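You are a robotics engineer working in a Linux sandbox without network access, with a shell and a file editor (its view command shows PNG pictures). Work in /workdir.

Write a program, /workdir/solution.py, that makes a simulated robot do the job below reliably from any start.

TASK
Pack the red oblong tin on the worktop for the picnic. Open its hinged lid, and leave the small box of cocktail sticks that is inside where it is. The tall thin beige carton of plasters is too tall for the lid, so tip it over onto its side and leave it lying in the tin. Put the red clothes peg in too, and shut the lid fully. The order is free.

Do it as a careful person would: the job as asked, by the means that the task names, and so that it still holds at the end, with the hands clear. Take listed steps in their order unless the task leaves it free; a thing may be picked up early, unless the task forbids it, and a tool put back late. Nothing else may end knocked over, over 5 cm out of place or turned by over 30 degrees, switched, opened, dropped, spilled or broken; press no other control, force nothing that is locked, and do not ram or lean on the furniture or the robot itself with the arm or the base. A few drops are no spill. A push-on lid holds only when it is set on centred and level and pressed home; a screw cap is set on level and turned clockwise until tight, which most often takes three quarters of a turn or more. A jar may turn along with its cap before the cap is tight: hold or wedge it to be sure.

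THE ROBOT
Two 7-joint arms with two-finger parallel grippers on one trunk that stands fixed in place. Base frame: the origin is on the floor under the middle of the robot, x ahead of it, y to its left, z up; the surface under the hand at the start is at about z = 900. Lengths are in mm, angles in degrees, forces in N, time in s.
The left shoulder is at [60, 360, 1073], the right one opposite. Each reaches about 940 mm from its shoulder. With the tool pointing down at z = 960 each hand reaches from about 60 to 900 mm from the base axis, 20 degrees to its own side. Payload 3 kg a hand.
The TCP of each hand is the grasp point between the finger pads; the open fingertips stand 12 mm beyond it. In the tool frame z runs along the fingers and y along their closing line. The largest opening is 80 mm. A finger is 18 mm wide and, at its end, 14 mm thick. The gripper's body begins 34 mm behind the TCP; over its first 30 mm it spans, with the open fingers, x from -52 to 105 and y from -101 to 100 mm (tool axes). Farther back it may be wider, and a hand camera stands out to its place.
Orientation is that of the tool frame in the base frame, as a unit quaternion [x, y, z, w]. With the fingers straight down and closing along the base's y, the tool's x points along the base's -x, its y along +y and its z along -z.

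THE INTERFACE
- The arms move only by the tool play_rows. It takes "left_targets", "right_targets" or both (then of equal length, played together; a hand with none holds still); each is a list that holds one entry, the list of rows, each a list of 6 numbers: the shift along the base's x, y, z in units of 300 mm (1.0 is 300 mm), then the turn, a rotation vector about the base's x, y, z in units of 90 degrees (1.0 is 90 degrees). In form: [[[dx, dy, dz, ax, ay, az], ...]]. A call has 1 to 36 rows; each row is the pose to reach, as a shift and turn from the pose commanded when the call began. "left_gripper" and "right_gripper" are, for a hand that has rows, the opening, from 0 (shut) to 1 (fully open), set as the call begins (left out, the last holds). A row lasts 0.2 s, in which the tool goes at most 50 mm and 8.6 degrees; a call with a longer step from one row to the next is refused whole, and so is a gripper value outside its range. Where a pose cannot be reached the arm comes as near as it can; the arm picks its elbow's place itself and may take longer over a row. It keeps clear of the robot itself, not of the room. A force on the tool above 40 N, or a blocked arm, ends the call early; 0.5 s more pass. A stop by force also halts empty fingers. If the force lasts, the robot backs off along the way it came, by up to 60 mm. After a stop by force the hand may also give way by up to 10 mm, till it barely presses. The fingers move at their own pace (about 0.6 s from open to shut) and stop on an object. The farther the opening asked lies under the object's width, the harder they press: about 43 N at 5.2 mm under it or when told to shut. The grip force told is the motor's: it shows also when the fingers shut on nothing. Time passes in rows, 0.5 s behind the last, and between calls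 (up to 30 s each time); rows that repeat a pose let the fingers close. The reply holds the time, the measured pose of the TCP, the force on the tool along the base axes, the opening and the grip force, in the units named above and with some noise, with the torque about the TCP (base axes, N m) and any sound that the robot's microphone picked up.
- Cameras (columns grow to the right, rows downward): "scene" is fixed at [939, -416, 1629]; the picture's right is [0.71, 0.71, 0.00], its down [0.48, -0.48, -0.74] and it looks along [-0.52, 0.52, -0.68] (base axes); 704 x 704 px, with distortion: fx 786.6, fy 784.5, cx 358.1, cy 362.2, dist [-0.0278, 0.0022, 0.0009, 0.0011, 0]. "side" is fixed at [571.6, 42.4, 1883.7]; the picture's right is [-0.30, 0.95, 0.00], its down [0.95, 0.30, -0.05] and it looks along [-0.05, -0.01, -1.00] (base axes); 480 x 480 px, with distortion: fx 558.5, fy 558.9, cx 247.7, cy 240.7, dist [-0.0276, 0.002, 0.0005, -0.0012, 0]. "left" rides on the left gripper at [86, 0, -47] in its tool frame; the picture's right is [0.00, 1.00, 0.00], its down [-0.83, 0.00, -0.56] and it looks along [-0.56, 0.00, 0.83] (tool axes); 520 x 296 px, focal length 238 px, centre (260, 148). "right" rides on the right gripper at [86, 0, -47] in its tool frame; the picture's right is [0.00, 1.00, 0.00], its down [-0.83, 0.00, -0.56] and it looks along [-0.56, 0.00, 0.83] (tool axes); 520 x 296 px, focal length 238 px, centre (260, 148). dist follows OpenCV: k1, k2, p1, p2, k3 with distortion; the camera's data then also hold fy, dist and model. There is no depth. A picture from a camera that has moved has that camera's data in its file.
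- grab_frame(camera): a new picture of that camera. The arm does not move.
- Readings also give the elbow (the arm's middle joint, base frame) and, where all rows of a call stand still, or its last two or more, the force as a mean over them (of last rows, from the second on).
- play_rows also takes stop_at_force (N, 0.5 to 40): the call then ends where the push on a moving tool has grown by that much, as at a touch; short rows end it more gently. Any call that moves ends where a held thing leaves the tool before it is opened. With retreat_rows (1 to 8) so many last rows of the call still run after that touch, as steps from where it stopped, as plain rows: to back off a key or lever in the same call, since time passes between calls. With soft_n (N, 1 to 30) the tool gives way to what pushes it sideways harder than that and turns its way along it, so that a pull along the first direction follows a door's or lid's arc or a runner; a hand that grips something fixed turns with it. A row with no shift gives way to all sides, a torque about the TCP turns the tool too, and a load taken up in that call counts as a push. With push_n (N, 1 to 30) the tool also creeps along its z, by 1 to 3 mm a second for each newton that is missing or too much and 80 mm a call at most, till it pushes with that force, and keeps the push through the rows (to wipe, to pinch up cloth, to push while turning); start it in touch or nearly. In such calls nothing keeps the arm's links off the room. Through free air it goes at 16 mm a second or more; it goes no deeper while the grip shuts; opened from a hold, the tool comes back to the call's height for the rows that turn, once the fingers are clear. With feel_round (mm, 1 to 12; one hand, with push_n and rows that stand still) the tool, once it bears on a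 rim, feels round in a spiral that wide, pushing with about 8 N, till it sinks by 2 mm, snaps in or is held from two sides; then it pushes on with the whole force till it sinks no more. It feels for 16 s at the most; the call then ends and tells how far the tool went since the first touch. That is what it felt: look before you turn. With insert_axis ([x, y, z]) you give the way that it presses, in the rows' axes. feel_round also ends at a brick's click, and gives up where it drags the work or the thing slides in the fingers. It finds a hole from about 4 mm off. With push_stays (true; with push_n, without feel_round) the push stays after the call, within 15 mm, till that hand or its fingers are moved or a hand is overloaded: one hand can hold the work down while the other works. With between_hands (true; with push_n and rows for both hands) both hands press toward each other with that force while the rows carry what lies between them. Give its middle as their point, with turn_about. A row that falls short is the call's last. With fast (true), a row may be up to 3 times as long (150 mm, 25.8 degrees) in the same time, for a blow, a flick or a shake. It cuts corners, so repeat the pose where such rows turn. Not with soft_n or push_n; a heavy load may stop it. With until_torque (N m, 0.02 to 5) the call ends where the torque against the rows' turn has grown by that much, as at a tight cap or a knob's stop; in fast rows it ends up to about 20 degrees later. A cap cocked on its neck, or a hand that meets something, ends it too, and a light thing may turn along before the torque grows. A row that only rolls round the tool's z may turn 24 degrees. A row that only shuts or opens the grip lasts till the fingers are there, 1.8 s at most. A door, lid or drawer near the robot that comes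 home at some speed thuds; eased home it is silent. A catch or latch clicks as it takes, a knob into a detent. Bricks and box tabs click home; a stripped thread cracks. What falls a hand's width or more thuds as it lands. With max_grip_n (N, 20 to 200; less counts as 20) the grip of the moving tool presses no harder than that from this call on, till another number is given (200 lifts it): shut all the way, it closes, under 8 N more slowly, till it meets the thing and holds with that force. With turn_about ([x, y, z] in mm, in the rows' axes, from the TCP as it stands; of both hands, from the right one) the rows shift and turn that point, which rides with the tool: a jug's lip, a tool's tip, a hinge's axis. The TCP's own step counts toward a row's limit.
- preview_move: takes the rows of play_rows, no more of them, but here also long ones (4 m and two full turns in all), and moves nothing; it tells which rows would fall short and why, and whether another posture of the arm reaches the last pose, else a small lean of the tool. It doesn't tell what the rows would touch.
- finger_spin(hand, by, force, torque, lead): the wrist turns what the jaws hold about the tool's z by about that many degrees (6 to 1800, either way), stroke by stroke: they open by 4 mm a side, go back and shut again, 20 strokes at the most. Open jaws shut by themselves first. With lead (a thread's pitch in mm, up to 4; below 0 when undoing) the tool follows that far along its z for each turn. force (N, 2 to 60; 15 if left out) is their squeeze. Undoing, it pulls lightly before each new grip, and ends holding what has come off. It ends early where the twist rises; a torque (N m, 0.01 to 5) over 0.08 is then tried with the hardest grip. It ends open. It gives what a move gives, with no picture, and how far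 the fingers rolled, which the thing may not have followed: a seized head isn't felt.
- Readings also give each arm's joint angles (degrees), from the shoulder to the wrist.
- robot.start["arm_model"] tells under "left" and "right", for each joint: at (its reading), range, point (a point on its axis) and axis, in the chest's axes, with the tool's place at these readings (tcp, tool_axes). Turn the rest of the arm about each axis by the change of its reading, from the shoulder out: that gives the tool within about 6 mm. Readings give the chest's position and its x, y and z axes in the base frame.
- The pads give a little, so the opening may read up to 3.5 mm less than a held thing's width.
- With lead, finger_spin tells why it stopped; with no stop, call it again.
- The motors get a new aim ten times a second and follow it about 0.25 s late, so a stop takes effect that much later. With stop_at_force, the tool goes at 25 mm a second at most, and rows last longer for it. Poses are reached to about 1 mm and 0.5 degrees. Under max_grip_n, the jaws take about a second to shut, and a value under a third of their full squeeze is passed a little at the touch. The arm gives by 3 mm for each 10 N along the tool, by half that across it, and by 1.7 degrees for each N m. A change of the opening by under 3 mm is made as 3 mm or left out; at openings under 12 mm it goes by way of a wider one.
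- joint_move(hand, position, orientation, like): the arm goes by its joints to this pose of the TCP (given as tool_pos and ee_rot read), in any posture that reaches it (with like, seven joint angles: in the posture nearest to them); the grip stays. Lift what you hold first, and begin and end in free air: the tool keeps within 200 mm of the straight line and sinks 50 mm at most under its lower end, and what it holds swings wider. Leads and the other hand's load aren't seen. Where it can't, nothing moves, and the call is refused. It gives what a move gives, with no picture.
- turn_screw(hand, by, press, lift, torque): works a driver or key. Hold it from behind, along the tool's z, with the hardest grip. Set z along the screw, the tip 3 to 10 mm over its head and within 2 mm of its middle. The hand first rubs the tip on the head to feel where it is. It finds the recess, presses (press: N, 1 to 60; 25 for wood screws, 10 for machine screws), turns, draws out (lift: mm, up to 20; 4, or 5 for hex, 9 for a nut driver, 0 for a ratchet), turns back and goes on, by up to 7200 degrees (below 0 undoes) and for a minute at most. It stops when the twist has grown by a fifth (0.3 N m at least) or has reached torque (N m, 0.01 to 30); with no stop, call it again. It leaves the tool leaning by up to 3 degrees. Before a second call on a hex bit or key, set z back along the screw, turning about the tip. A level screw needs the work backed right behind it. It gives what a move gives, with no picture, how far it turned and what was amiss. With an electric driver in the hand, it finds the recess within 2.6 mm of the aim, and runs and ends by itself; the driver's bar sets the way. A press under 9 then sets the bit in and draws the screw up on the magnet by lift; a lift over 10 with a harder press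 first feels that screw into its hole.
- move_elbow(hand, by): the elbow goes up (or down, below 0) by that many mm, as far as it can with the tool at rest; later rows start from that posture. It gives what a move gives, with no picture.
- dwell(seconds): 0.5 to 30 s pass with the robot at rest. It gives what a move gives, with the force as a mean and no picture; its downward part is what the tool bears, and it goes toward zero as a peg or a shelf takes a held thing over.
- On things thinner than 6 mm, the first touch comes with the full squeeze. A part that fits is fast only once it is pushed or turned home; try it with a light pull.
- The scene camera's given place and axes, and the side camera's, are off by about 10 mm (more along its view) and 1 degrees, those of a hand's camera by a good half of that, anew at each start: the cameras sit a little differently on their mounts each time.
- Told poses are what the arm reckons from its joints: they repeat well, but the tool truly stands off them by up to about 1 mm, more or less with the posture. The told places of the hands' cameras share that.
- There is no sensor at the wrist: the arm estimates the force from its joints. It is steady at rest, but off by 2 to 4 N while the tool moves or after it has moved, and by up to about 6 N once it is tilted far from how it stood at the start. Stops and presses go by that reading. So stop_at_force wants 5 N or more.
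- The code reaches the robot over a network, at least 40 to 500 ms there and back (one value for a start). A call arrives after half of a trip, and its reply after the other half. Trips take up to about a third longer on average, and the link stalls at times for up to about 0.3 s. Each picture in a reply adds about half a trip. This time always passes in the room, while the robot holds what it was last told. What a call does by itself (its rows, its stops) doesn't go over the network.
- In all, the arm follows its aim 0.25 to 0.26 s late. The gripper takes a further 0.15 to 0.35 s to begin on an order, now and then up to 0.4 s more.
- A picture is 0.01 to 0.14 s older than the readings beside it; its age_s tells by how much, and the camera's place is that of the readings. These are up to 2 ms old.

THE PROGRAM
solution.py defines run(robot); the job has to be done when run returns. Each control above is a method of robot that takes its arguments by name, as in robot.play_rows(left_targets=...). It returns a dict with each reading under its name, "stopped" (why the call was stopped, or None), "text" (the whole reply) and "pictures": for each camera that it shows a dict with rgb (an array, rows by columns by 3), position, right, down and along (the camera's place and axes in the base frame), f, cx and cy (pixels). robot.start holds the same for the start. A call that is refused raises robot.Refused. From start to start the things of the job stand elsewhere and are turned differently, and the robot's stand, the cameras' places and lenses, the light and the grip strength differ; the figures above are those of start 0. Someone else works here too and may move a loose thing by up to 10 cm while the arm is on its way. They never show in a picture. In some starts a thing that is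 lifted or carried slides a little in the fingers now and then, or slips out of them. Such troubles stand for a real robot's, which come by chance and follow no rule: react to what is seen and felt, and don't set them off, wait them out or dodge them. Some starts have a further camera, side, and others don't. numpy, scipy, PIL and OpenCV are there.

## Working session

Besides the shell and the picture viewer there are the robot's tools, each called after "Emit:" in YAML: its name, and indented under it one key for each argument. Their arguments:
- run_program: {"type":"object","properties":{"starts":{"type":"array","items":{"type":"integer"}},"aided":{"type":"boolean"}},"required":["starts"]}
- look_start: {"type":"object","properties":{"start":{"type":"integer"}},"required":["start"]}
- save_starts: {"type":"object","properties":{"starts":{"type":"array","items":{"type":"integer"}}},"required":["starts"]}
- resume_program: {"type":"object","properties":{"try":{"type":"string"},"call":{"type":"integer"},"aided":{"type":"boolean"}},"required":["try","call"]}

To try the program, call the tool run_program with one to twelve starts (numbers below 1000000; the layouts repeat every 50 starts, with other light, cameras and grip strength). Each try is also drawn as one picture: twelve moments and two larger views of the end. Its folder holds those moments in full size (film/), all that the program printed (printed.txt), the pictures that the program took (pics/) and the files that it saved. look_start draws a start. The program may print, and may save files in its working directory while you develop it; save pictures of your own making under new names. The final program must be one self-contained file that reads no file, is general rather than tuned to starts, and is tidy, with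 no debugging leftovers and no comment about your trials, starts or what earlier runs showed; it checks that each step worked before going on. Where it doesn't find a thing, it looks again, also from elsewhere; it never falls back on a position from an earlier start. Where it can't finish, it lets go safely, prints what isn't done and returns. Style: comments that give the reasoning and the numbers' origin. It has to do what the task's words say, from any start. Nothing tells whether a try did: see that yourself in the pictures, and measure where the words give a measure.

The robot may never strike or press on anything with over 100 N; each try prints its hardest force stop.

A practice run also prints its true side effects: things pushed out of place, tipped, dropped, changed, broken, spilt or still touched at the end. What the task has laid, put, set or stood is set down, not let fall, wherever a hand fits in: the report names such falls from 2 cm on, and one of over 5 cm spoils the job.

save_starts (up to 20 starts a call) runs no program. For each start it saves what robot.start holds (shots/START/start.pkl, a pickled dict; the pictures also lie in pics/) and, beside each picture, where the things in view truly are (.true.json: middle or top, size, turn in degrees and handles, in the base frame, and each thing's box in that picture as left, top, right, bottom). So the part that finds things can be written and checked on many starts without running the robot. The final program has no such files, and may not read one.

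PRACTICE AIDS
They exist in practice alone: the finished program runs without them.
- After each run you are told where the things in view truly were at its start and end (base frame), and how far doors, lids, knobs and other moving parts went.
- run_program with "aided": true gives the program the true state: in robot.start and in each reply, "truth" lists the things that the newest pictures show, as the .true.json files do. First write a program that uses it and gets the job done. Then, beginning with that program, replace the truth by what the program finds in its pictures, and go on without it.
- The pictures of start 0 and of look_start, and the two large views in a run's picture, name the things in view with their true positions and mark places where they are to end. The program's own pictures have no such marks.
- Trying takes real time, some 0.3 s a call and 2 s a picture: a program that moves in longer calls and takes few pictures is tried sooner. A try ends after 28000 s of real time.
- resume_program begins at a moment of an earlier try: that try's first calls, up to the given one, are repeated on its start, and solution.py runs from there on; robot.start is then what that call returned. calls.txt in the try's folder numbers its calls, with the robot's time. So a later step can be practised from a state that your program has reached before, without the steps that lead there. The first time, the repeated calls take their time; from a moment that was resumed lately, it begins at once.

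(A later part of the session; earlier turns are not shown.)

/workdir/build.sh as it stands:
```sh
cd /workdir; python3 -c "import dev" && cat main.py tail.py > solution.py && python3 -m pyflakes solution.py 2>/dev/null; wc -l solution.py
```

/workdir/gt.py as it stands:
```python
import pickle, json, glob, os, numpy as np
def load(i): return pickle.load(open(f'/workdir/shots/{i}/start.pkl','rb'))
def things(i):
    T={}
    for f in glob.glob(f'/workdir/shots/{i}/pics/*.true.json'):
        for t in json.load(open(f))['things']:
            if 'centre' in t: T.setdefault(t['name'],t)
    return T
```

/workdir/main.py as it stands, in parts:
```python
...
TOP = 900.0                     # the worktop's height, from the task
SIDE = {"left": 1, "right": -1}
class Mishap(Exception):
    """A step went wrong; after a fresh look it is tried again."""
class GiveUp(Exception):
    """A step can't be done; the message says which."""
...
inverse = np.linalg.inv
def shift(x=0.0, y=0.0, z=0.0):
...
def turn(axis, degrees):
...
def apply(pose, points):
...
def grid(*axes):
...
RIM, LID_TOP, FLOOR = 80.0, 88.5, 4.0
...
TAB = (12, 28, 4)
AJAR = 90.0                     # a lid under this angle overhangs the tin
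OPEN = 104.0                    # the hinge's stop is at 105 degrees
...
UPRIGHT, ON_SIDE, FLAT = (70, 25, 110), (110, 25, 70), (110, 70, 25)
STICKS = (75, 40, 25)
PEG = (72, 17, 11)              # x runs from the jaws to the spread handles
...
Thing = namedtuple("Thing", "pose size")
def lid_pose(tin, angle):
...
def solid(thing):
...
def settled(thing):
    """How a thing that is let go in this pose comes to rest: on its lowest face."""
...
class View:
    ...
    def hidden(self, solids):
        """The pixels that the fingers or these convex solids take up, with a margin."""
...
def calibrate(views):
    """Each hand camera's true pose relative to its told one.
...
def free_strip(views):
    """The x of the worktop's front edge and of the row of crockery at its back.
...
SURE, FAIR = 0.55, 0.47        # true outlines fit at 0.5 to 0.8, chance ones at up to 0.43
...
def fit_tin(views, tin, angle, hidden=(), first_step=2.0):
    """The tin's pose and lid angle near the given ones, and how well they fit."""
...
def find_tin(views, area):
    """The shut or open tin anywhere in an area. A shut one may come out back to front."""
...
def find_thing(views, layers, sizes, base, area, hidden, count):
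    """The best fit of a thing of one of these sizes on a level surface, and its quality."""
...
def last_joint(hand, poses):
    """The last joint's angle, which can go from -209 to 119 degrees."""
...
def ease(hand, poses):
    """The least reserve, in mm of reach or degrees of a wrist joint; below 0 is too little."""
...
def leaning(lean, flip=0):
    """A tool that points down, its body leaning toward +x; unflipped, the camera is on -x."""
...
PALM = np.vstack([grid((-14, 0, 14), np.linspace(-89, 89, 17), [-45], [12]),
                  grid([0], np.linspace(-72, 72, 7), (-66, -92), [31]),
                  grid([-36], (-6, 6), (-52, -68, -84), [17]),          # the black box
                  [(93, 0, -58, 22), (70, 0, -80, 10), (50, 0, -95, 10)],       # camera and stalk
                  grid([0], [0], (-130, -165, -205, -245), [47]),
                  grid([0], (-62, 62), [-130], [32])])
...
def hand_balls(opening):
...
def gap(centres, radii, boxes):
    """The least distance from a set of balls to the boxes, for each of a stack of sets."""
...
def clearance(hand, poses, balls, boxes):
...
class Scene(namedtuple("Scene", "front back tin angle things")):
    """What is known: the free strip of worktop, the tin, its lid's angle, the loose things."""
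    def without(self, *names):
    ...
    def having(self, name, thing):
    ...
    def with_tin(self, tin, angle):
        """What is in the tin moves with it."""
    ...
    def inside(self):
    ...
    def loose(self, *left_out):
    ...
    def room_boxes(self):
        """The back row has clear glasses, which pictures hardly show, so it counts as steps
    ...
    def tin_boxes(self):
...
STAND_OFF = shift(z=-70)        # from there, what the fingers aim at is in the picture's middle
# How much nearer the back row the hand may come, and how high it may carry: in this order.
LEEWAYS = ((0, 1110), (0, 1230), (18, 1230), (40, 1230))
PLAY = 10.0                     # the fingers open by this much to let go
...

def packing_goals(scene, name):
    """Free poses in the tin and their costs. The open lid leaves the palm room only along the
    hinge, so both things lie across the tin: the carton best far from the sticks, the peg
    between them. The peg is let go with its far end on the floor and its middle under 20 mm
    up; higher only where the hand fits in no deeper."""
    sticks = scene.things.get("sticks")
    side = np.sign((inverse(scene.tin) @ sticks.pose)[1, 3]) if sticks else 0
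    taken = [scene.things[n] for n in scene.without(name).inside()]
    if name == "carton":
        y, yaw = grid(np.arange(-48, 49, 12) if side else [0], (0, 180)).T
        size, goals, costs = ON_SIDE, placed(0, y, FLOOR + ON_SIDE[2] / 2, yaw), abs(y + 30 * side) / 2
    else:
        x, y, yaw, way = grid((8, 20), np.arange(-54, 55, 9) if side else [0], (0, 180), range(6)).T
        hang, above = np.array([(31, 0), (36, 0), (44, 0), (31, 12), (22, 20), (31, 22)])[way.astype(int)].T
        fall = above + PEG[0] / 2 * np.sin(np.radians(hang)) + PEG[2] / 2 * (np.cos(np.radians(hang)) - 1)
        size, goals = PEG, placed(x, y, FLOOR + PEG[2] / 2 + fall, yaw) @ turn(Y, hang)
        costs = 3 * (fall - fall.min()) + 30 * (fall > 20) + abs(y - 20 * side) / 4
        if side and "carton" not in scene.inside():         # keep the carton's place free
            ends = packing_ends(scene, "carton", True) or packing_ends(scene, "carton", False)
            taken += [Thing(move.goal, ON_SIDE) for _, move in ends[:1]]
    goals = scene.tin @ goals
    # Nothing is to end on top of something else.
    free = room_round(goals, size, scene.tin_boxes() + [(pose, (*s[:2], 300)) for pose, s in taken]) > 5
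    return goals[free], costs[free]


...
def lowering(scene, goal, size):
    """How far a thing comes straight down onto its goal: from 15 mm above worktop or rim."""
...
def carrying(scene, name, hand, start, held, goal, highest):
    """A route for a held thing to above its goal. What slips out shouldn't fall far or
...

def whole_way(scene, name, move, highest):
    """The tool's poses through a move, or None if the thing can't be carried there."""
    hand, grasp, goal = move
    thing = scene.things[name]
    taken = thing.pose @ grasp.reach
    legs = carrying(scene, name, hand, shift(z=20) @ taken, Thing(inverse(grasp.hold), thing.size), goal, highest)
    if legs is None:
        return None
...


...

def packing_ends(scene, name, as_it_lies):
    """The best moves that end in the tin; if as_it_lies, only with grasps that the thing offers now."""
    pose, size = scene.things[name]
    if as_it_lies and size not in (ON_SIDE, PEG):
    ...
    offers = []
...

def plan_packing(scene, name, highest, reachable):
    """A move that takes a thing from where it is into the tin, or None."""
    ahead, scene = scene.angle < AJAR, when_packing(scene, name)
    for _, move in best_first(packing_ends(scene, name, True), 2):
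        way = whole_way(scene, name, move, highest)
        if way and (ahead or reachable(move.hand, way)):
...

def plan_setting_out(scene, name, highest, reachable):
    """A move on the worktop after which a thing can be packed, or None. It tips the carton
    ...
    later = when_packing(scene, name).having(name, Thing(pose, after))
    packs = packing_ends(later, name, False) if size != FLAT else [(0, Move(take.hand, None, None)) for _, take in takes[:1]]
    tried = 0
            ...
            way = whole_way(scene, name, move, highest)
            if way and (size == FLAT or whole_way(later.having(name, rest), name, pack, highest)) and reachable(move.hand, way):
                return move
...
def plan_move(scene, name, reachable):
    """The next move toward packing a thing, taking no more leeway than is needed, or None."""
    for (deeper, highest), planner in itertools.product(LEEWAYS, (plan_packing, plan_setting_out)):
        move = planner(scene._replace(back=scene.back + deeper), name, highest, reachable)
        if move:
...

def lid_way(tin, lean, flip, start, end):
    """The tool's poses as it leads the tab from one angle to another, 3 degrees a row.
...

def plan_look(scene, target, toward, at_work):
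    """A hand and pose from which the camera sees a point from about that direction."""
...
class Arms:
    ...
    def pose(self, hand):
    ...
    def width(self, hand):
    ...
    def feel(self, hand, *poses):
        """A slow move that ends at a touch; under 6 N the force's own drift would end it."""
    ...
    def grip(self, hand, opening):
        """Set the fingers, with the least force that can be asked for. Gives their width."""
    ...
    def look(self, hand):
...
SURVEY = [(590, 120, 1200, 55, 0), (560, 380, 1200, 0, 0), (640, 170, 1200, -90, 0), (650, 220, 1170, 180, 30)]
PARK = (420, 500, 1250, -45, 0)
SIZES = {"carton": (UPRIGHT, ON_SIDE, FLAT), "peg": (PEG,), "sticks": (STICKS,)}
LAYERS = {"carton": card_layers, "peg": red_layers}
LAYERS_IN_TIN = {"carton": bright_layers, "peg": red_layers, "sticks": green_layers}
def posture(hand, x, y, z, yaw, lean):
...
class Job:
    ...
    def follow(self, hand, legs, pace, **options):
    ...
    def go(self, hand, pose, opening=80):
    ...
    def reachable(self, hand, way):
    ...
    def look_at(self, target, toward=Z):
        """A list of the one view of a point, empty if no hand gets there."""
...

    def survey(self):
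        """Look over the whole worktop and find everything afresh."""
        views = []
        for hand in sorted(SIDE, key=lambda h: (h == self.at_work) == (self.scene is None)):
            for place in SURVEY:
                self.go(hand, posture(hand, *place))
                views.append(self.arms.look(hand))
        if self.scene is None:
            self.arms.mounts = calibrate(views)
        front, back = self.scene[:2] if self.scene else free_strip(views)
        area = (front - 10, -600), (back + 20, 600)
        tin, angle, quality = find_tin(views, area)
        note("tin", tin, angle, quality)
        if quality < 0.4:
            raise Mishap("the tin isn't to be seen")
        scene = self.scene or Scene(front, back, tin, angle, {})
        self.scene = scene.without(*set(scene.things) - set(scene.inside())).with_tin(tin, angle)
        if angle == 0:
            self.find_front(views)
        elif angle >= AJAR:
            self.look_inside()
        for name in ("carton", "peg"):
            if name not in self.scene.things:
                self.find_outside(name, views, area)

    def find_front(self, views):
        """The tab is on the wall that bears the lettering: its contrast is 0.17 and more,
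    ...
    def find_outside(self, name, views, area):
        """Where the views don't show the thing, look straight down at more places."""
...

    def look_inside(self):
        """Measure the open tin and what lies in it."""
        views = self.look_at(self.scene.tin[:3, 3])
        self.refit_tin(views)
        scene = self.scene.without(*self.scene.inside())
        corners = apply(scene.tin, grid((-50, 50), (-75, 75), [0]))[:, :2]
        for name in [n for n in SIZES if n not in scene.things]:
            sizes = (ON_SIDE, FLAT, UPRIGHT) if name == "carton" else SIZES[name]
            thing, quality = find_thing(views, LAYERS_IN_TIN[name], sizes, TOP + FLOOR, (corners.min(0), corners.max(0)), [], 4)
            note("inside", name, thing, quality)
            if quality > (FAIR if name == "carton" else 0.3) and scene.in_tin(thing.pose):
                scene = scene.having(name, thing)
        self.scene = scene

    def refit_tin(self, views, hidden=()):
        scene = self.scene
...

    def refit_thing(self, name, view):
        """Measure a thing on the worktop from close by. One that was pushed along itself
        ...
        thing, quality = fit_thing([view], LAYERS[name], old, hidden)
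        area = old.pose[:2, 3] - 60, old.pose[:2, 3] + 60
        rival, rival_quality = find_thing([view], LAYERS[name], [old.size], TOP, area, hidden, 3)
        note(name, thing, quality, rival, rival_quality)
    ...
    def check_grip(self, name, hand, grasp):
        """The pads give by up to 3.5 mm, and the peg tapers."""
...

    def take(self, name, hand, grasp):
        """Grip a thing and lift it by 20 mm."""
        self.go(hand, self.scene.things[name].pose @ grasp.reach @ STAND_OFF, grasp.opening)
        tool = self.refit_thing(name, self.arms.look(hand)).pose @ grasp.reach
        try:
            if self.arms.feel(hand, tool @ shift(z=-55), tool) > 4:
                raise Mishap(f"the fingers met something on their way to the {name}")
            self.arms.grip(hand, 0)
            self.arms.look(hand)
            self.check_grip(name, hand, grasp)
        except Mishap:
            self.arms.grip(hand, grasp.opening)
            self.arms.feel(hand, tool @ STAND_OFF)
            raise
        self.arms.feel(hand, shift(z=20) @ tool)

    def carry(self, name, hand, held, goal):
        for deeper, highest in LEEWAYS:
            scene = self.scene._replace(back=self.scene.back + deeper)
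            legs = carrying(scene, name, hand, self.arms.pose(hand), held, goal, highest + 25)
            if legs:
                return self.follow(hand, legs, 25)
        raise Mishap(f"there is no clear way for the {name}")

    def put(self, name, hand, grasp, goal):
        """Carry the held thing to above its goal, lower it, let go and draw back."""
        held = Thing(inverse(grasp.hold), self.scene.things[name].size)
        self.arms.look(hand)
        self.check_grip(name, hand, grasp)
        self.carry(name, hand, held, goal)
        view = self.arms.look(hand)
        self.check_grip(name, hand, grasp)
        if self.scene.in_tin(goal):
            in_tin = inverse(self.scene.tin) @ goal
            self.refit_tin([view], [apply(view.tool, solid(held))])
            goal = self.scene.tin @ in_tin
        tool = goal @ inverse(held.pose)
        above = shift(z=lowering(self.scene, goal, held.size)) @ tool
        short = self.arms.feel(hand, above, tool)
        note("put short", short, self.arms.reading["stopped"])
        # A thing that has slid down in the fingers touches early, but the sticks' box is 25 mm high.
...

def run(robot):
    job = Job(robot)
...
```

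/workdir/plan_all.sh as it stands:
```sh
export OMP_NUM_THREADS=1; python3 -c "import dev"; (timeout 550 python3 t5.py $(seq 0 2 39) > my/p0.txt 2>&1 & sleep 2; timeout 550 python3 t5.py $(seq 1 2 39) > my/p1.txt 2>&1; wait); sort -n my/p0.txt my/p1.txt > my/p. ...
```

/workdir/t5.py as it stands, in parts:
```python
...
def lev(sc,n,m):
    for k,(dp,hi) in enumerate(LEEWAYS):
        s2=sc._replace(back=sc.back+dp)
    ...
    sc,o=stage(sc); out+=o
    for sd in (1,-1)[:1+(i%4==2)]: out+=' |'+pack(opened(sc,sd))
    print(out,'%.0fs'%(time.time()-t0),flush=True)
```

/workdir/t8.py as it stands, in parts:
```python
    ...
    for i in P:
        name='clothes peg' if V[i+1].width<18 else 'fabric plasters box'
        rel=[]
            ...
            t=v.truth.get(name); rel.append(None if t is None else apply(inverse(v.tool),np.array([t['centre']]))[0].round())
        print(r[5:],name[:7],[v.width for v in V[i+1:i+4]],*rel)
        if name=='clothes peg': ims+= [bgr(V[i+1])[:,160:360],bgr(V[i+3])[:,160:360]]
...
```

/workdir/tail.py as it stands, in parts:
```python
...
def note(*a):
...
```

```bash
cd /workdir && cat > ed.py <<'E'
def sub(f,a,b,n=1):
    s=open(f).read(); assert s.count(a)>=1,(f,a); open(f,'w').write(s.replace(a,b) if n==0 else s.replace(a,b,n))
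def between(f,a,b,new):
    s=open(f).read(); i=s.index(a); j=s.index(b,i) if b else len(s); open(f,'w').write(s[:i]+new+s[j:])
B,T,V,F,A,P,R,J=['/workdir/parts/%s.py'%n for n in '10_base 20_things 30_view 40_find 50_arm 60_plan 70_robot 80_job'.split()]
E
python3 - <<'E'
from ed import *
between(P,'# How much nearer the back row','PLAY =','''# What a plan may allow itself, tried in this order: how high it carries, how far the peg's
# middle sinks after it is let go, and how much nearer the back row the hand comes.
Leeway = namedtuple("Leeway", "height fall deeper")
LEEWAYS = [Leeway(*n) for n in ((1110, 20, 0), (1230, 20, 0), (1230, 25, 0), (1230, 36, 0), (1230, 36, 18), (1230, 36, 40))]
''')
sub(P,'def packing_goals(scene, name):','def packing_goals(scene, name, leeway):')
sub(P,'''range(6)).T
        hang, above = np.array([(31, 0), (36, 0), (44, 0), (31, 12), (22, 20), (31, 22)])[way.astype(int)].T''','''range(7)).T
        hang, above = np.array([(31, 0), (34, 0), (38, 0), (44, 0), (31, 12), (22, 20), (31, 18)])[way.astype(int)].T''')
sub(P,'costs = 3 * (fall - fall.min()) + 30 * (fall > 20) + abs(y - 20 * side) / 4','costs = np.where(fall < leeway.fall, 6 * (fall - fall.min()) + abs(y - 20 * side) / 4, np.inf)')
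sub(P,'packing_ends(scene, "carton", True) or packing_ends(scene, "carton", False)','packing_ends(scene, "carton", leeway, True) or packing_ends(scene, "carton", leeway, False)')
sub(P,'''for pose, s in taken]) > 5
''','''for pose, s in taken]) > 5
    free &= costs < np.inf
''')
sub(P,'def packing_ends(scene, name, as_it_lies):','def packing_ends(scene, name, leeway, as_it_lies):')
sub(P,'packing_goals(scene, name)\n','packing_goals(scene, name, leeway)\n')
sub(P,'def plan_packing(scene, name, highest,','def plan_packing(scene, name, leeway,')
sub(P,'packing_ends(scene, name, True), 2)','packing_ends(scene, name, leeway, True), 2)')
sub(P,'def plan_setting_out(scene, name, highest,','def plan_setting_out(scene, name, leeway,')
sub(P,'packing_ends(later, name, False)','packing_ends(later, name, leeway, False)')
sub(P,'whole_way(scene, name, move, highest)\n        if way and (ahead','whole_way(scene, name, move, leeway.height)\n        if way and (ahead')
sub(P,'way = whole_way(scene, name, move, highest)','way = whole_way(scene, name, move, leeway.height)')
sub(P,'name, pack, highest))','name, pack, leeway.height))')
sub(P,'''    for (deeper, highest), planner in itertools.product(LEEWAYS, (plan_packing, plan_setting_out)):
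        move = planner(scene._replace(back=scene.back + deeper), name, highest, reachable)''','''    for leeway, planner in itertools.product(LEEWAYS, (plan_packing, plan_setting_out)):
        move = planner(scene._replace(back=scene.back + leeway.deeper), name, leeway, reachable)''')
between(P,'def lid_way','def plan_look','''def tools_at(tin, lean, flip, points, x, z):
    """Tool poses, leaning toward the tin's front, that have the points at (x, 0, z) when unflipped."""
    tools = tin @ leaning(lean) @ shift(-x, 0, -z) @ turn(Z, flip)
    tools[:, :3, 3] += points[:, :3, 3] - tin[:3, 3]
    return tools


def lid_angles(start, end):
    return np.linspace(start, end, int(abs(end - start) / 3) + 2)


def leading(tin, lean, flip, start, end):
    """The tool's poses as it leads the lid by its tab, which juts 12 mm from the lid's edge.
    The fingers, 18 mm wide, pinch its sides 6 mm from their tips and keep 2.5 mm off that edge."""
    angles = lid_angles(start, end)
    slant = np.radians(angles + lean)
    grips = lid_pose(tin, angles) @ shift(67.5 + 6 * abs(np.sin(slant)) + 9 * abs(np.cos(slant)), 0, 84)
    return tools_at(tin, lean, flip, grips, 0 * angles, 6)


def pushing(tin, lean, flip, start, end):
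    """The tool's poses as shut fingers push the tab's underside, from 8 degrees ahead of it.
    They overlap it by 9 mm; once the lid slants away from them, their tips bear on it."""
    angles = lid_angles(start - 8, end)
    side = 9 + 9 * np.tan(np.radians(np.maximum(angles + lean - 90, 0)))
    return tools_at(tin, lean, flip, lid_pose(tin, angles) @ shift(77, 0, 82), side, 3)


def plan_lid(scene, manner, end, reachable):
    """The hand, lean and flip with which to turn the lid to an angle."""
    found = []
    others = scene.room_boxes() + list(scene.things.values())
    for hand, (lean, flip) in itertools.product(SIDE, grid((-20, -10, 0, 10, 20, 30), (0, 180))):
        way = manner(scene.tin, lean, flip, scene.angle, end)
        way = np.concatenate([way[:1] @ STAND_OFF, way[::4], way[-1:], way[-1:] @ shift(z=-30)])
        spare, room = ease(hand, way).min(), clearance(hand, way, hand_balls(45), others).min()
        for tool, angle in ((way[1], scene.angle), (way[-2], end)):
            room = min(room, gap(apply(tool, PALM[:, :3]), PALM[:, 3], scene._replace(angle=angle).tin_boxes()))
        if spare > 0 and room > 5 and np.ptp(last_joint(hand, way)) < 90:
            found.append((max(30 - spare, 0) + max(20 - room, 0) + abs(lean + 5) / 2, hand, lean, flip, way))
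    for _, hand, lean, flip, way in sorted(found, key=lambda f: f[0]):
        if reachable(hand, way):
            return hand, lean, flip
    raise GiveUp("neither hand reaches the lid's tab")


''')
sub('t5.py','''    for k,(dp,hi) in enumerate(LEEWAYS):''','''    for k,(hi,_,dp) in [(0,LEEWAYS[0]),(1,LEEWAYS[1]),(2,LEEWAYS[-2]),(3,LEEWAYS[-1])]:''')
sub('t5.py','''    for sd in (1,-1)''','''    for mn,a,e in ((leading,0,68),(pushing,68,104),(leading,105,0)):
        try: out+=' %.1s%d/%d'%plan_lid(sc._replace(angle=a),mn,e,ok)
        except GiveUp: out+=' LIDFAILS'
    for sd in (1,-1)''')
E
python3 -c "
from dev import *
import gt
print(sorted({round(gt.things(i)['crackers tin']['centre'][2],1) for i in range(40)}))"; sh plan_all.sh; cat my/p.txt
```

```text
[940.0]
0 (595 -84 52) cl0 pl19 l-10/180 r0/0 r0/0 | Pl18@18 Cl0@-36 7s
1 (703 23 -175) cl0 pr6 l10/0 l20/0 l20/180 | Pl18@18 Cl0@-36 4s
2 (626 -14 -96) cl5 pr16 l-10/0 l-10/0 l-10/0 | Pr18@18 Cr0@-36 | Pr18@-18 Cr0@24 20s
3 (698 -178 67) cl10 pr60!2 r0/0 r-10/0 r0/0 | Pr30@18!1 Cr14@-12 13s
4 (566 -116 -164) cl0 l0/0 r-10/180 r0/0 | Pr18@18 Cl0@-36 8s
5 (590 23 -171) cl10 l-10/0 l0/0 l10/0 | Pr18@18 cl0 Cl0@-24 9s
6 (707 175 -84) cl5 pr2 l-10/0 l-10/0 l-10/0 | Pl18@18 Cr14@-36 | Pl19@-18 Cl19@12 15s
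7 (656 -20 77) cr0 pr28 pl19 r-10/0 r-10/0 r-10/0 | Pl18@18 Cl0@-36 16s
8 (628 70 -146) cl0 pr34!2 pr20 l-10/0 l0/0 l0/0 | Pr18@18 Cl0@-24 9s
9 (562 -197 -6) cl10 r0/0 r0/0 r0/0 | Pr18@27 Cr5@-36 5s
10 (682 -53 15) cr10 pl10 r-10/0 r-10/0 r-10/0 | Pr30@-9 Cl0@24 | Pr30@0 Cl0@36 32s
11 (597 67 7) cl10 pr34 l0/0 l-10/0 l0/0 | Pr19@18 Cl9@-36 4s
12 (576 58 -176) cl0 l-10/0 l0/0 l0/0 | Pr18@18 Cl0@-24 3s
13 (593 -261 172) cl5 pr16 r-10/0 r-10/0 r-10/0 | Pr18@18 Cr0@-36 7s
14 (627 34 36) cl0 l0/0 l-10/0 l0/0 | Pr18@18 Cl0@-12 | Pr18@-18 Cl0@24 5s
15 (614 -118 -85) cr5 pr24 r-10/180 r-10/180 r-10/180 | Pr18@18 Cr0@-24 15s
16 (682 -39 -122) cr10 pr24 r0/180 r20/180 r20/180 | Pr18@18 Cr0@-36 21s
17 (660 -53 -86) cr0 pr2 r-10/180 l-20/0 l-10/0 | Pr18@18 Cr0@-36 11s
18 (659 58 172) cl10 l0/0 l10/0 l10/0 | Pr18@18 Cl0@-36 | Pr18@-18 Cl0@24 3s
19 (670 -54 -101) cl10 cr9 r0/180 r10/180 l-10/0 | Pr18@18 Cr0@-36 28s
20 (663 69 -18) cl5 l-10/0 l0/0 l0/0 | Pr18@-9 Cl5@-36 3s
21 (577 46 -173) cr10 l-10/0 l0/0 l0/0 | Pr18@18 Cl0@-24 5s
22 (653 -20 -122) cl5 pr34!2 l-10/0 l-10/0 l30/0 | Pr18@18 Cl14@-24 | Pr18@-18 Cl14@24 9s
23 (673 104 -55) cl0 pr20 l-10/0 l-10/0 l-10/0 | Pr18@-9 Cr0@-36 8s
24 (703 33 22) cl5 l-10/0 l-10/0 l-10/0 | Pr18@9 Cl10@-24 2s
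25 (651 38 127) cl10 l0/180 l10/180 r30/0 | Pr18@18 Cl0@-36 5s
26 (566 9 -180) cl10 pr6 l-10/0 l0/0 l0/0 | pr6 Pr18@18 Cl0@-24 | Pr18@-18 Cl0@24 9s
27 (639 128 -88) cl0 pr2 l0/0 l-10/0 l0/0 | Pr18@9 Cr0@-36 11s
28 (605 62 145) cl5 pl6 l-10/180 l0/180 r20/0 | Pl18@18 Cl0@-36 8s
29 (621 44 -131) cr10 pl6 l-10/0 l-10/0 l0/0 | Pl18@18 Cr0@-36 14s
30 (668 -67 -11) cl0 pr37 r-10/0 r-10/0 r-10/0 | Pr19@-9 Cl4@-36 | Pr19@-18 Cl10@36 9s
31 (565 -141 -91) cl10 pr10 l-10/0 l-10/0 l-10/0 | Pr18@18 Cr0@-24 5s
32 (629 -94 -161) cr5 pr6 r-10/180 r10/180 l30/0 | Pr18@18 Cl0@-36 6s
33 (603 -65 47) cl10 l-10/180 l-10/180 r0/0 | Pr18@18 Cl0@-36 3s
34 (676 -96 -125) cl5 r0/180 r10/180 r10/180 | Pr18@18 Cr0@-36 | Pr18@-18 Cr4@24 7s
35 (620 -89 -122) cl10 r-10/180 r0/180 r10/180 | Pr18@18 Cr9@-24!1 49s
36 (661 74 -2) cl5 pr6 l0/0 l-10/0 l0/0 | Pl19@18 Cl4@-36 4s
37 (594 -114 132) cr10 pr34 r-10/0 r-10/0 r-10/0 | Pl18@18 Cl0@-36 10s
38 (689 12 19) cr10 pr20 l-10/0 l-10/0 l-10/0 | Pr18@27 Cl5@0 | Pr18@0 Cl0@36 6s
39 (637 -119 82) cl5 pr24!3 pr20 r0/0 r-10/0 r0/0 | Pl18@18 Cl5@-24 9s
```

```bash
cd /workdir && python3 - <<'E'
from ed import *
between(J,'    def survey(self):','    def find_front','''    def survey(self):
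        """Look over the whole worktop and find everything afresh."""
        views = []
        for hand in sorted(SIDE, key=lambda h: (h == self.at_work) == (self.scene is None)):
            for place in SURVEY:
                self.go(hand, posture(hand, *place))
                views.append(self.arms.look(hand))
        if self.scene is None:
            self.arms.mounts = calibrate(views)
        front, back = self.scene[:2] if self.scene else free_strip(views)
        area = shift((front + back) / 2 + 5), (back - front + 30, 1200)
        tin, angle, quality = find_tin(views, area)
        note("tin", tin, angle, quality)
        if quality < 0.4:
            raise Mishap("the tin isn't to be seen")
        scene = self.scene or Scene(front, back, tin, angle, {})
        self.scene = scene.without(*set(scene.things) - set(scene.inside())).with_tin(tin, angle)
        if angle == 0:
            self.find_front(views)
        elif angle >= AJAR:
            self.look_inside()
        for name in ("carton", "peg"):
            if name not in self.scene.things:
                self.find_outside(name, views, area)

''')
between(J,'    def look_inside','    def refit_tin','''    def look_inside(self):
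        """Measure the open tin and what lies in it. What was seen there before may now be hidden."""
        views = self.look_at(self.scene.tin[:3, 3])
        self.refit_tin(views)
        for name, sizes in SIZES.items():
            if name not in self.scene.things:
                thing, quality = find_thing(views, LAYERS_IN_TIN[name], sizes, TOP + FLOOR, (self.scene.tin, (110, 160)), [], 4)
                note("inside", name, thing, quality, None if thing is None else inverse(self.scene.tin) @ thing.pose)
                if quality > FAIR and self.scene.in_tin(thing.pose):
                    self.scene = self.scene.having(name, thing)

''')
sub(J,'SIZES = {"carton": (UPRIGHT, ON_SIDE, FLAT), "peg": (PEG,), "sticks": (STICKS,)}','SIZES = {"carton": (UPRIGHT, ON_SIDE, FLAT), "peg": (PEG,), "sticks": (STICKS,)}')
sub(J,'area = old.pose[:2, 3] - 60, old.pose[:2, 3] + 60\n        rival, rival_quality = find_thing([view], LAYERS[name], [old.size], TOP, area, hidden, 3)','rival, rival_quality = find_thing([view], LAYERS[name], [old.size], TOP, (old.pose, (130, 130)), hidden, 3)')
between(J,'    def take(self','def run(robot)','''    def take(self, name, hand, grasp):
        """Grip a thing and lift it by 20 mm. Gives the tool's pose at the grip."""
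        self.go(hand, self.scene.things[name].pose @ grasp.reach @ STAND_OFF, grasp.opening)
        tool = self.refit_thing(name, self.arms.look(hand)).pose @ grasp.reach
        try:
            if self.arms.feel(hand, tool @ shift(z=-55), tool) > 4:
                raise Mishap(f"the fingers met something on their way to the {name}")
            self.arms.grip(hand, 0)
            self.arms.look(hand)  # dev
            self.check_grip(name, hand, grasp)
        except Mishap:
            self.release(hand, grasp.opening)
            raise
        self.arms.feel(hand, shift(z=20) @ tool)
        return tool

    def carry(self, name, hand, held, goal):
        for leeway in LEEWAYS:
            scene = self.scene._replace(back=self.scene.back + leeway.deeper)
            legs = carrying(scene, name, hand, self.arms.pose(hand), held, goal, leeway.height + 25)
            if legs:
                return self.follow(hand, legs, 25)
        raise Mishap(f"there is no clear way for the {name}")

    def put(self, name, hand, grasp, goal):
        """Carry the held thing to above its goal, lower it, let go and draw back."""
        held = Thing(inverse(grasp.hold), self.scene.things[name].size)
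        self.arms.look(hand)  # dev
        self.check_grip(name, hand, grasp)
        self.carry(name, hand, held, goal)
        view = self.arms.look(hand)
        self.check_grip(name, hand, grasp)
        if self.scene.in_tin(goal):
            in_tin = inverse(self.scene.tin) @ goal
            self.refit_tin([view], [apply(view.tool, solid(held))], False)
            goal = self.scene.tin @ in_tin
        tool = goal @ inverse(held.pose)
        above = shift(z=lowering(self.scene, goal, held.size)) @ tool
        short = self.arms.feel(hand, above, tool)
        note("put short", short, self.arms.reading["stopped"])
        # A thing that has slid down in the fingers touches early, but the sticks' box is 25 mm high.
        if short > 20:
            self.arms.feel(hand, above)
            raise Mishap(f"the {name} met something on its way down")
        self.release(hand, self.arms.width(hand) + PLAY)
        self.scene = self.scene.having(name, settled(Thing(goal, held.size)))

    def put_back(self, name, hand, grasp, taken):
        """Set a held thing down where it was taken or, failing that, on what is below it."""
        try:
            self.put(name, hand, grasp, taken @ inverse(grasp.hold))
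        except Mishap:
            if self.arms.width(hand) > 4:
                self.arms.feel(hand, shift(z=TOP + 10 - self.arms.pose(hand)[2, 3]) @ self.arms.pose(hand))
                self.release(hand, self.arms.width(hand) + PLAY)

    def release(self, hand, opening):
        self.arms.grip(hand, opening)
        self.arms.feel(hand, self.arms.pose(hand) @ STAND_OFF)

    def transfer(self, name, move):
        """Make a move, and see that the thing has ended where it should."""
        hand, grasp, goal = move
        note("move", name, hand, goal, grasp.cost, goal @ grasp.hold)
        taken = self.take(name, hand, grasp)
        try:
            self.put(name, hand, grasp, goal)
        except Mishap:
            if self.arms.width(hand) > 4:
                self.put_back(name, hand, grasp, taken)
            raise
        if not self.scene.in_tin(goal):
            self.refit_thing(name, self.arms.look(hand))
            return
        self.scene = self.scene.without(name)
        self.look_inside()
        if name not in self.scene.things:
            raise Mishap(f"the {name} isn't to be seen in the tin")

    def approach_lid(self, manner, end, opening):
        """Measure the lid from close by and bring the fingers to its tab. Gives the hand and its way on."""
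        hand, lean, flip = plan_lid(self.scene, manner, end, self.reachable)
        note("lid", hand, lean, flip)
        self.go(hand, manner(self.scene.tin, lean, flip, self.scene.angle, end)[0] @ STAND_OFF, 45)
        self.refit_tin([self.arms.look(hand)])
        way = manner(self.scene.tin, lean, flip, self.scene.angle, end)
        self.arms.move(hand, [way[0] @ shift(z=-50)], 10, **{f"{hand}_gripper": opening / 80})
        if self.arms.feel(hand, way[0]) > 5:
            self.arms.feel(hand, way[0] @ STAND_OFF)
            raise Mishap("the fingers met something on their way to the tab")
        return hand, way[1:]

    def lead_lid(self, end):
        """Turn the lid by its tab, pinched so lightly (2.2 mm under its width) that it swivels between the pads."""
        hand, way = self.approach_lid(leading, end, 45)
        try:
            if self.arms.grip(hand, TAB[1] - 2.2) < TAB[1] - 0.8:
                raise Mishap("the tab isn't between the fingers")
            short = self.arms.move(hand, way, 7.0, stop_at_force=12)
            note("lid short", short, self.arms.width(hand), self.arms.reading["stopped"])
            self.scene = self.scene._replace(angle=end)
            if short > 12 or self.arms.width(hand) < TAB[1] - 0.8:
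                raise Mishap("the lid didn't go all the way")
        finally:
            self.arms.grip(hand, 45)
            self.arms.feel(hand, self.arms.pose(hand) @ shift(z=-30))

    def push_lid(self):
        """Open the steep lid fully. Led by the tab so far, it would drag the light tin along."""
        hand, way = self.approach_lid(pushing, OPEN, 0)
        short = self.arms.move(hand, way, 7.0, stop_at_force=12)
        note("push short", short, self.arms.reading["stopped"])
        self.arms.feel(hand, self.arms.pose(hand) @ shift(z=-30))
        self.scene = self.scene._replace(angle=OPEN)
        self.look_inside()

    def press_lid(self):
        """Press the lid home with shut fingers. Their height then tells if it is: 2 mm are 1 degree."""
        hand = self.at_work
        tool = self.arms.pose(hand)
        lowest = 12 * -tool[2, 2] + 9 * abs(tool[2, 0])
        tool[:3, 3] = apply(self.scene.tin, np.array([(40, 0, LID_TOP + lowest)]))[0]
        self.arms.move(hand, [shift(z=30) @ tool], 10, **{f"{hand}_gripper": 0})
        for force in (8, 24):       # the task gives 24 N as the most that a clip takes
            self.arms.move(hand, [shift(z=-12) @ tool], 5.0, stop_at_force=force)
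            gape = self.arms.pose(hand)[2, 3] - tool[2, 3]
            note("gape", gape, self.arms.reading[f"{hand}_contact_force"], self.arms.reading["stopped"])
            self.arms.move(hand, [shift(z=30) @ tool], 10)
            if abs(gape) < 2.5:
                return
        raise Mishap("the lid isn't shut fully")

    # ---- the order of things

    def waiting(self):
        """What is yet to be packed. A carton that stands in the tin doesn't count as packed."""
        packed = [n for n in self.scene.inside() if self.scene.things[n].size != UPRIGHT] if self.scene else []
        return [name for name in ("carton", "peg") if name not in packed]

    def setting_out(self, scene):
        """A thing that has to be moved on the worktop before it can be packed, and that move."""
        for name in self.waiting():
            move = plan_move(scene, name, self.reachable)
            if move and not scene.in_tin(move.goal):
                return name, move
        return None

    def step(self):
        """Do the next thing that the scene calls for. Tells whether that was the last."""
        waiting = self.waiting()
        if not waiting:
            self.lead_lid(0.0)
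            self.press_lid()
        elif self.scene.angle < STEEP - 15:
            # The open lid is in the way, so things are set out before it goes up.
            chore = self.setting_out(self.scene)
            self.transfer(*chore) if chore else self.lead_lid(STEEP)
        elif self.scene.angle < AJAR:
            self.push_lid()
        else:
            self.pack(waiting[::-1])
        return not waiting

    def pack(self, names):
        """Bring one thing nearer to being packed. The peg is best first: it leaves the fingers more room."""
        for name in names:
            move = plan_move(self.scene, name, self.reachable)
            if move:
                return self.transfer(name, move)
        if not self.setting_out(self.scene._replace(angle=0.0)):
            raise GiveUp(f"no hand can bring the {names[0]} into the tin")
        return self.lead_lid(0.0)       # only the lid is in the way

    def work(self):
        for _ in range(12):
            try:
                self.survey()
                for _ in range(14):
                    if self.step():
                        return
            except Mishap as mishap:
                print(f"Looking again: {mishap}.")
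                note("MISHAP", mishap)
        raise GiveUp("too much went wrong")


''')
between(J,'    def refit_tin','    def refit_thing','''    def refit_tin(self, views, hidden=(), with_lid=True):
        """From just above the rim, too little of the lid shows to tell its angle."""
        scene = self.scene
        tin, angle, quality = fit_tin(views, scene.tin, scene.angle, [*map(solid, scene.loose()), *hidden], 4.0)
        note("tin", tin, angle, quality)
        if quality < 0.35:
            raise Mishap("the tin isn't where it was")
        self.scene = scene.with_tin(tin, angle if with_lid else scene.angle)

''')
sub(T,'AJAR = 90.0 ','STEEP = 68.0                    # up to this angle, a pull on the tab is mostly upward\nAJAR = 90.0 ')
E
sed -i 's/V\[i+1\].width/V[i+1].opening/; s/v.width for/v.opening for/' t8.py; python3 t8.py 009; sh build.sh
```

```text
009_start0 fabric  [24.4, 24.4, 24.4] [ 1.  0. 21.] [ 1. -0. 21.] [ 2.  0. 21.]
009_start0 clothes [10.4, 10.4, 10.4] [24. -4. 20.] [23. -4. 20.] [24. -4. 20.]
009_start1 fabric  [24.5, 24.5, 24.5] [-1. -0. 21.] [-1. -0. 21.] [-0.  0. 20.]
009_start1 clothes [10.5, 10.5, 10.5] [19. -5. 23.] [18. -5. 23.] [20. -5. 24.]
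009_start11 fabric  [24.5, 24.5, 24.5] [-35.   0.  21.] [-34.   0.  21.] [-34.  -0.  21.]
009_start11 clothes [10.4, 10.4, 10.4] [24. -4. 19.] [23. -5. 20.] [24. -5. 20.]
009_start13 fabric  [24.2, 24.2, 24.2] [ 1. -0. 21.] [ 1. -1. 21.] [ 0.  0. 21.]
009_start13 clothes [10.6, 10.6, 10.6] [-18.   4.  22.] [-17.   4.  22.] [-18.   5.  22.]
009_start2 fabric  [24.3, 24.3, 24.3] [ 2.  0. 21.] [ 2.  0. 21.] [ 2.  0. 22.]
009_start2 clothes [10.4, 10.4, 10.4] [19. -4. 24.] [19. -5. 25.] [19. -5. 25.]
009_start4 fabric  [24.4, 24.4, 24.4] [ 0.  1. 21.] [-0.  1. 21.] [-0. -0. 21.]
009_start4 clothes [10.6, 10.6, 10.6] [-18.   5.  23.] [-18.   4.  23.] [-18.   4.  23.]
009_start7 fabric  [24.4, 24.4, 24.4] [ 2. -0. 21.] [ 1. -0. 21.] [ 1.  0. 21.]
009_start7 clothes [10.4, 10.4, 10.4] [22. -4. 22.] [22. -4. 23.] [21. -5. 22.]
009_start9 fabric  [24.4, 24.4, 24.3] [ 5.  1. 20.] [ 5.  1. 20.] [ 4. -0. 20.]
009_start9 clothes [10.3, 10.3, 10.3] [23. -5. 23.] [23. -5. 23.] [22. -5. 23.]
1341 solution.py
```

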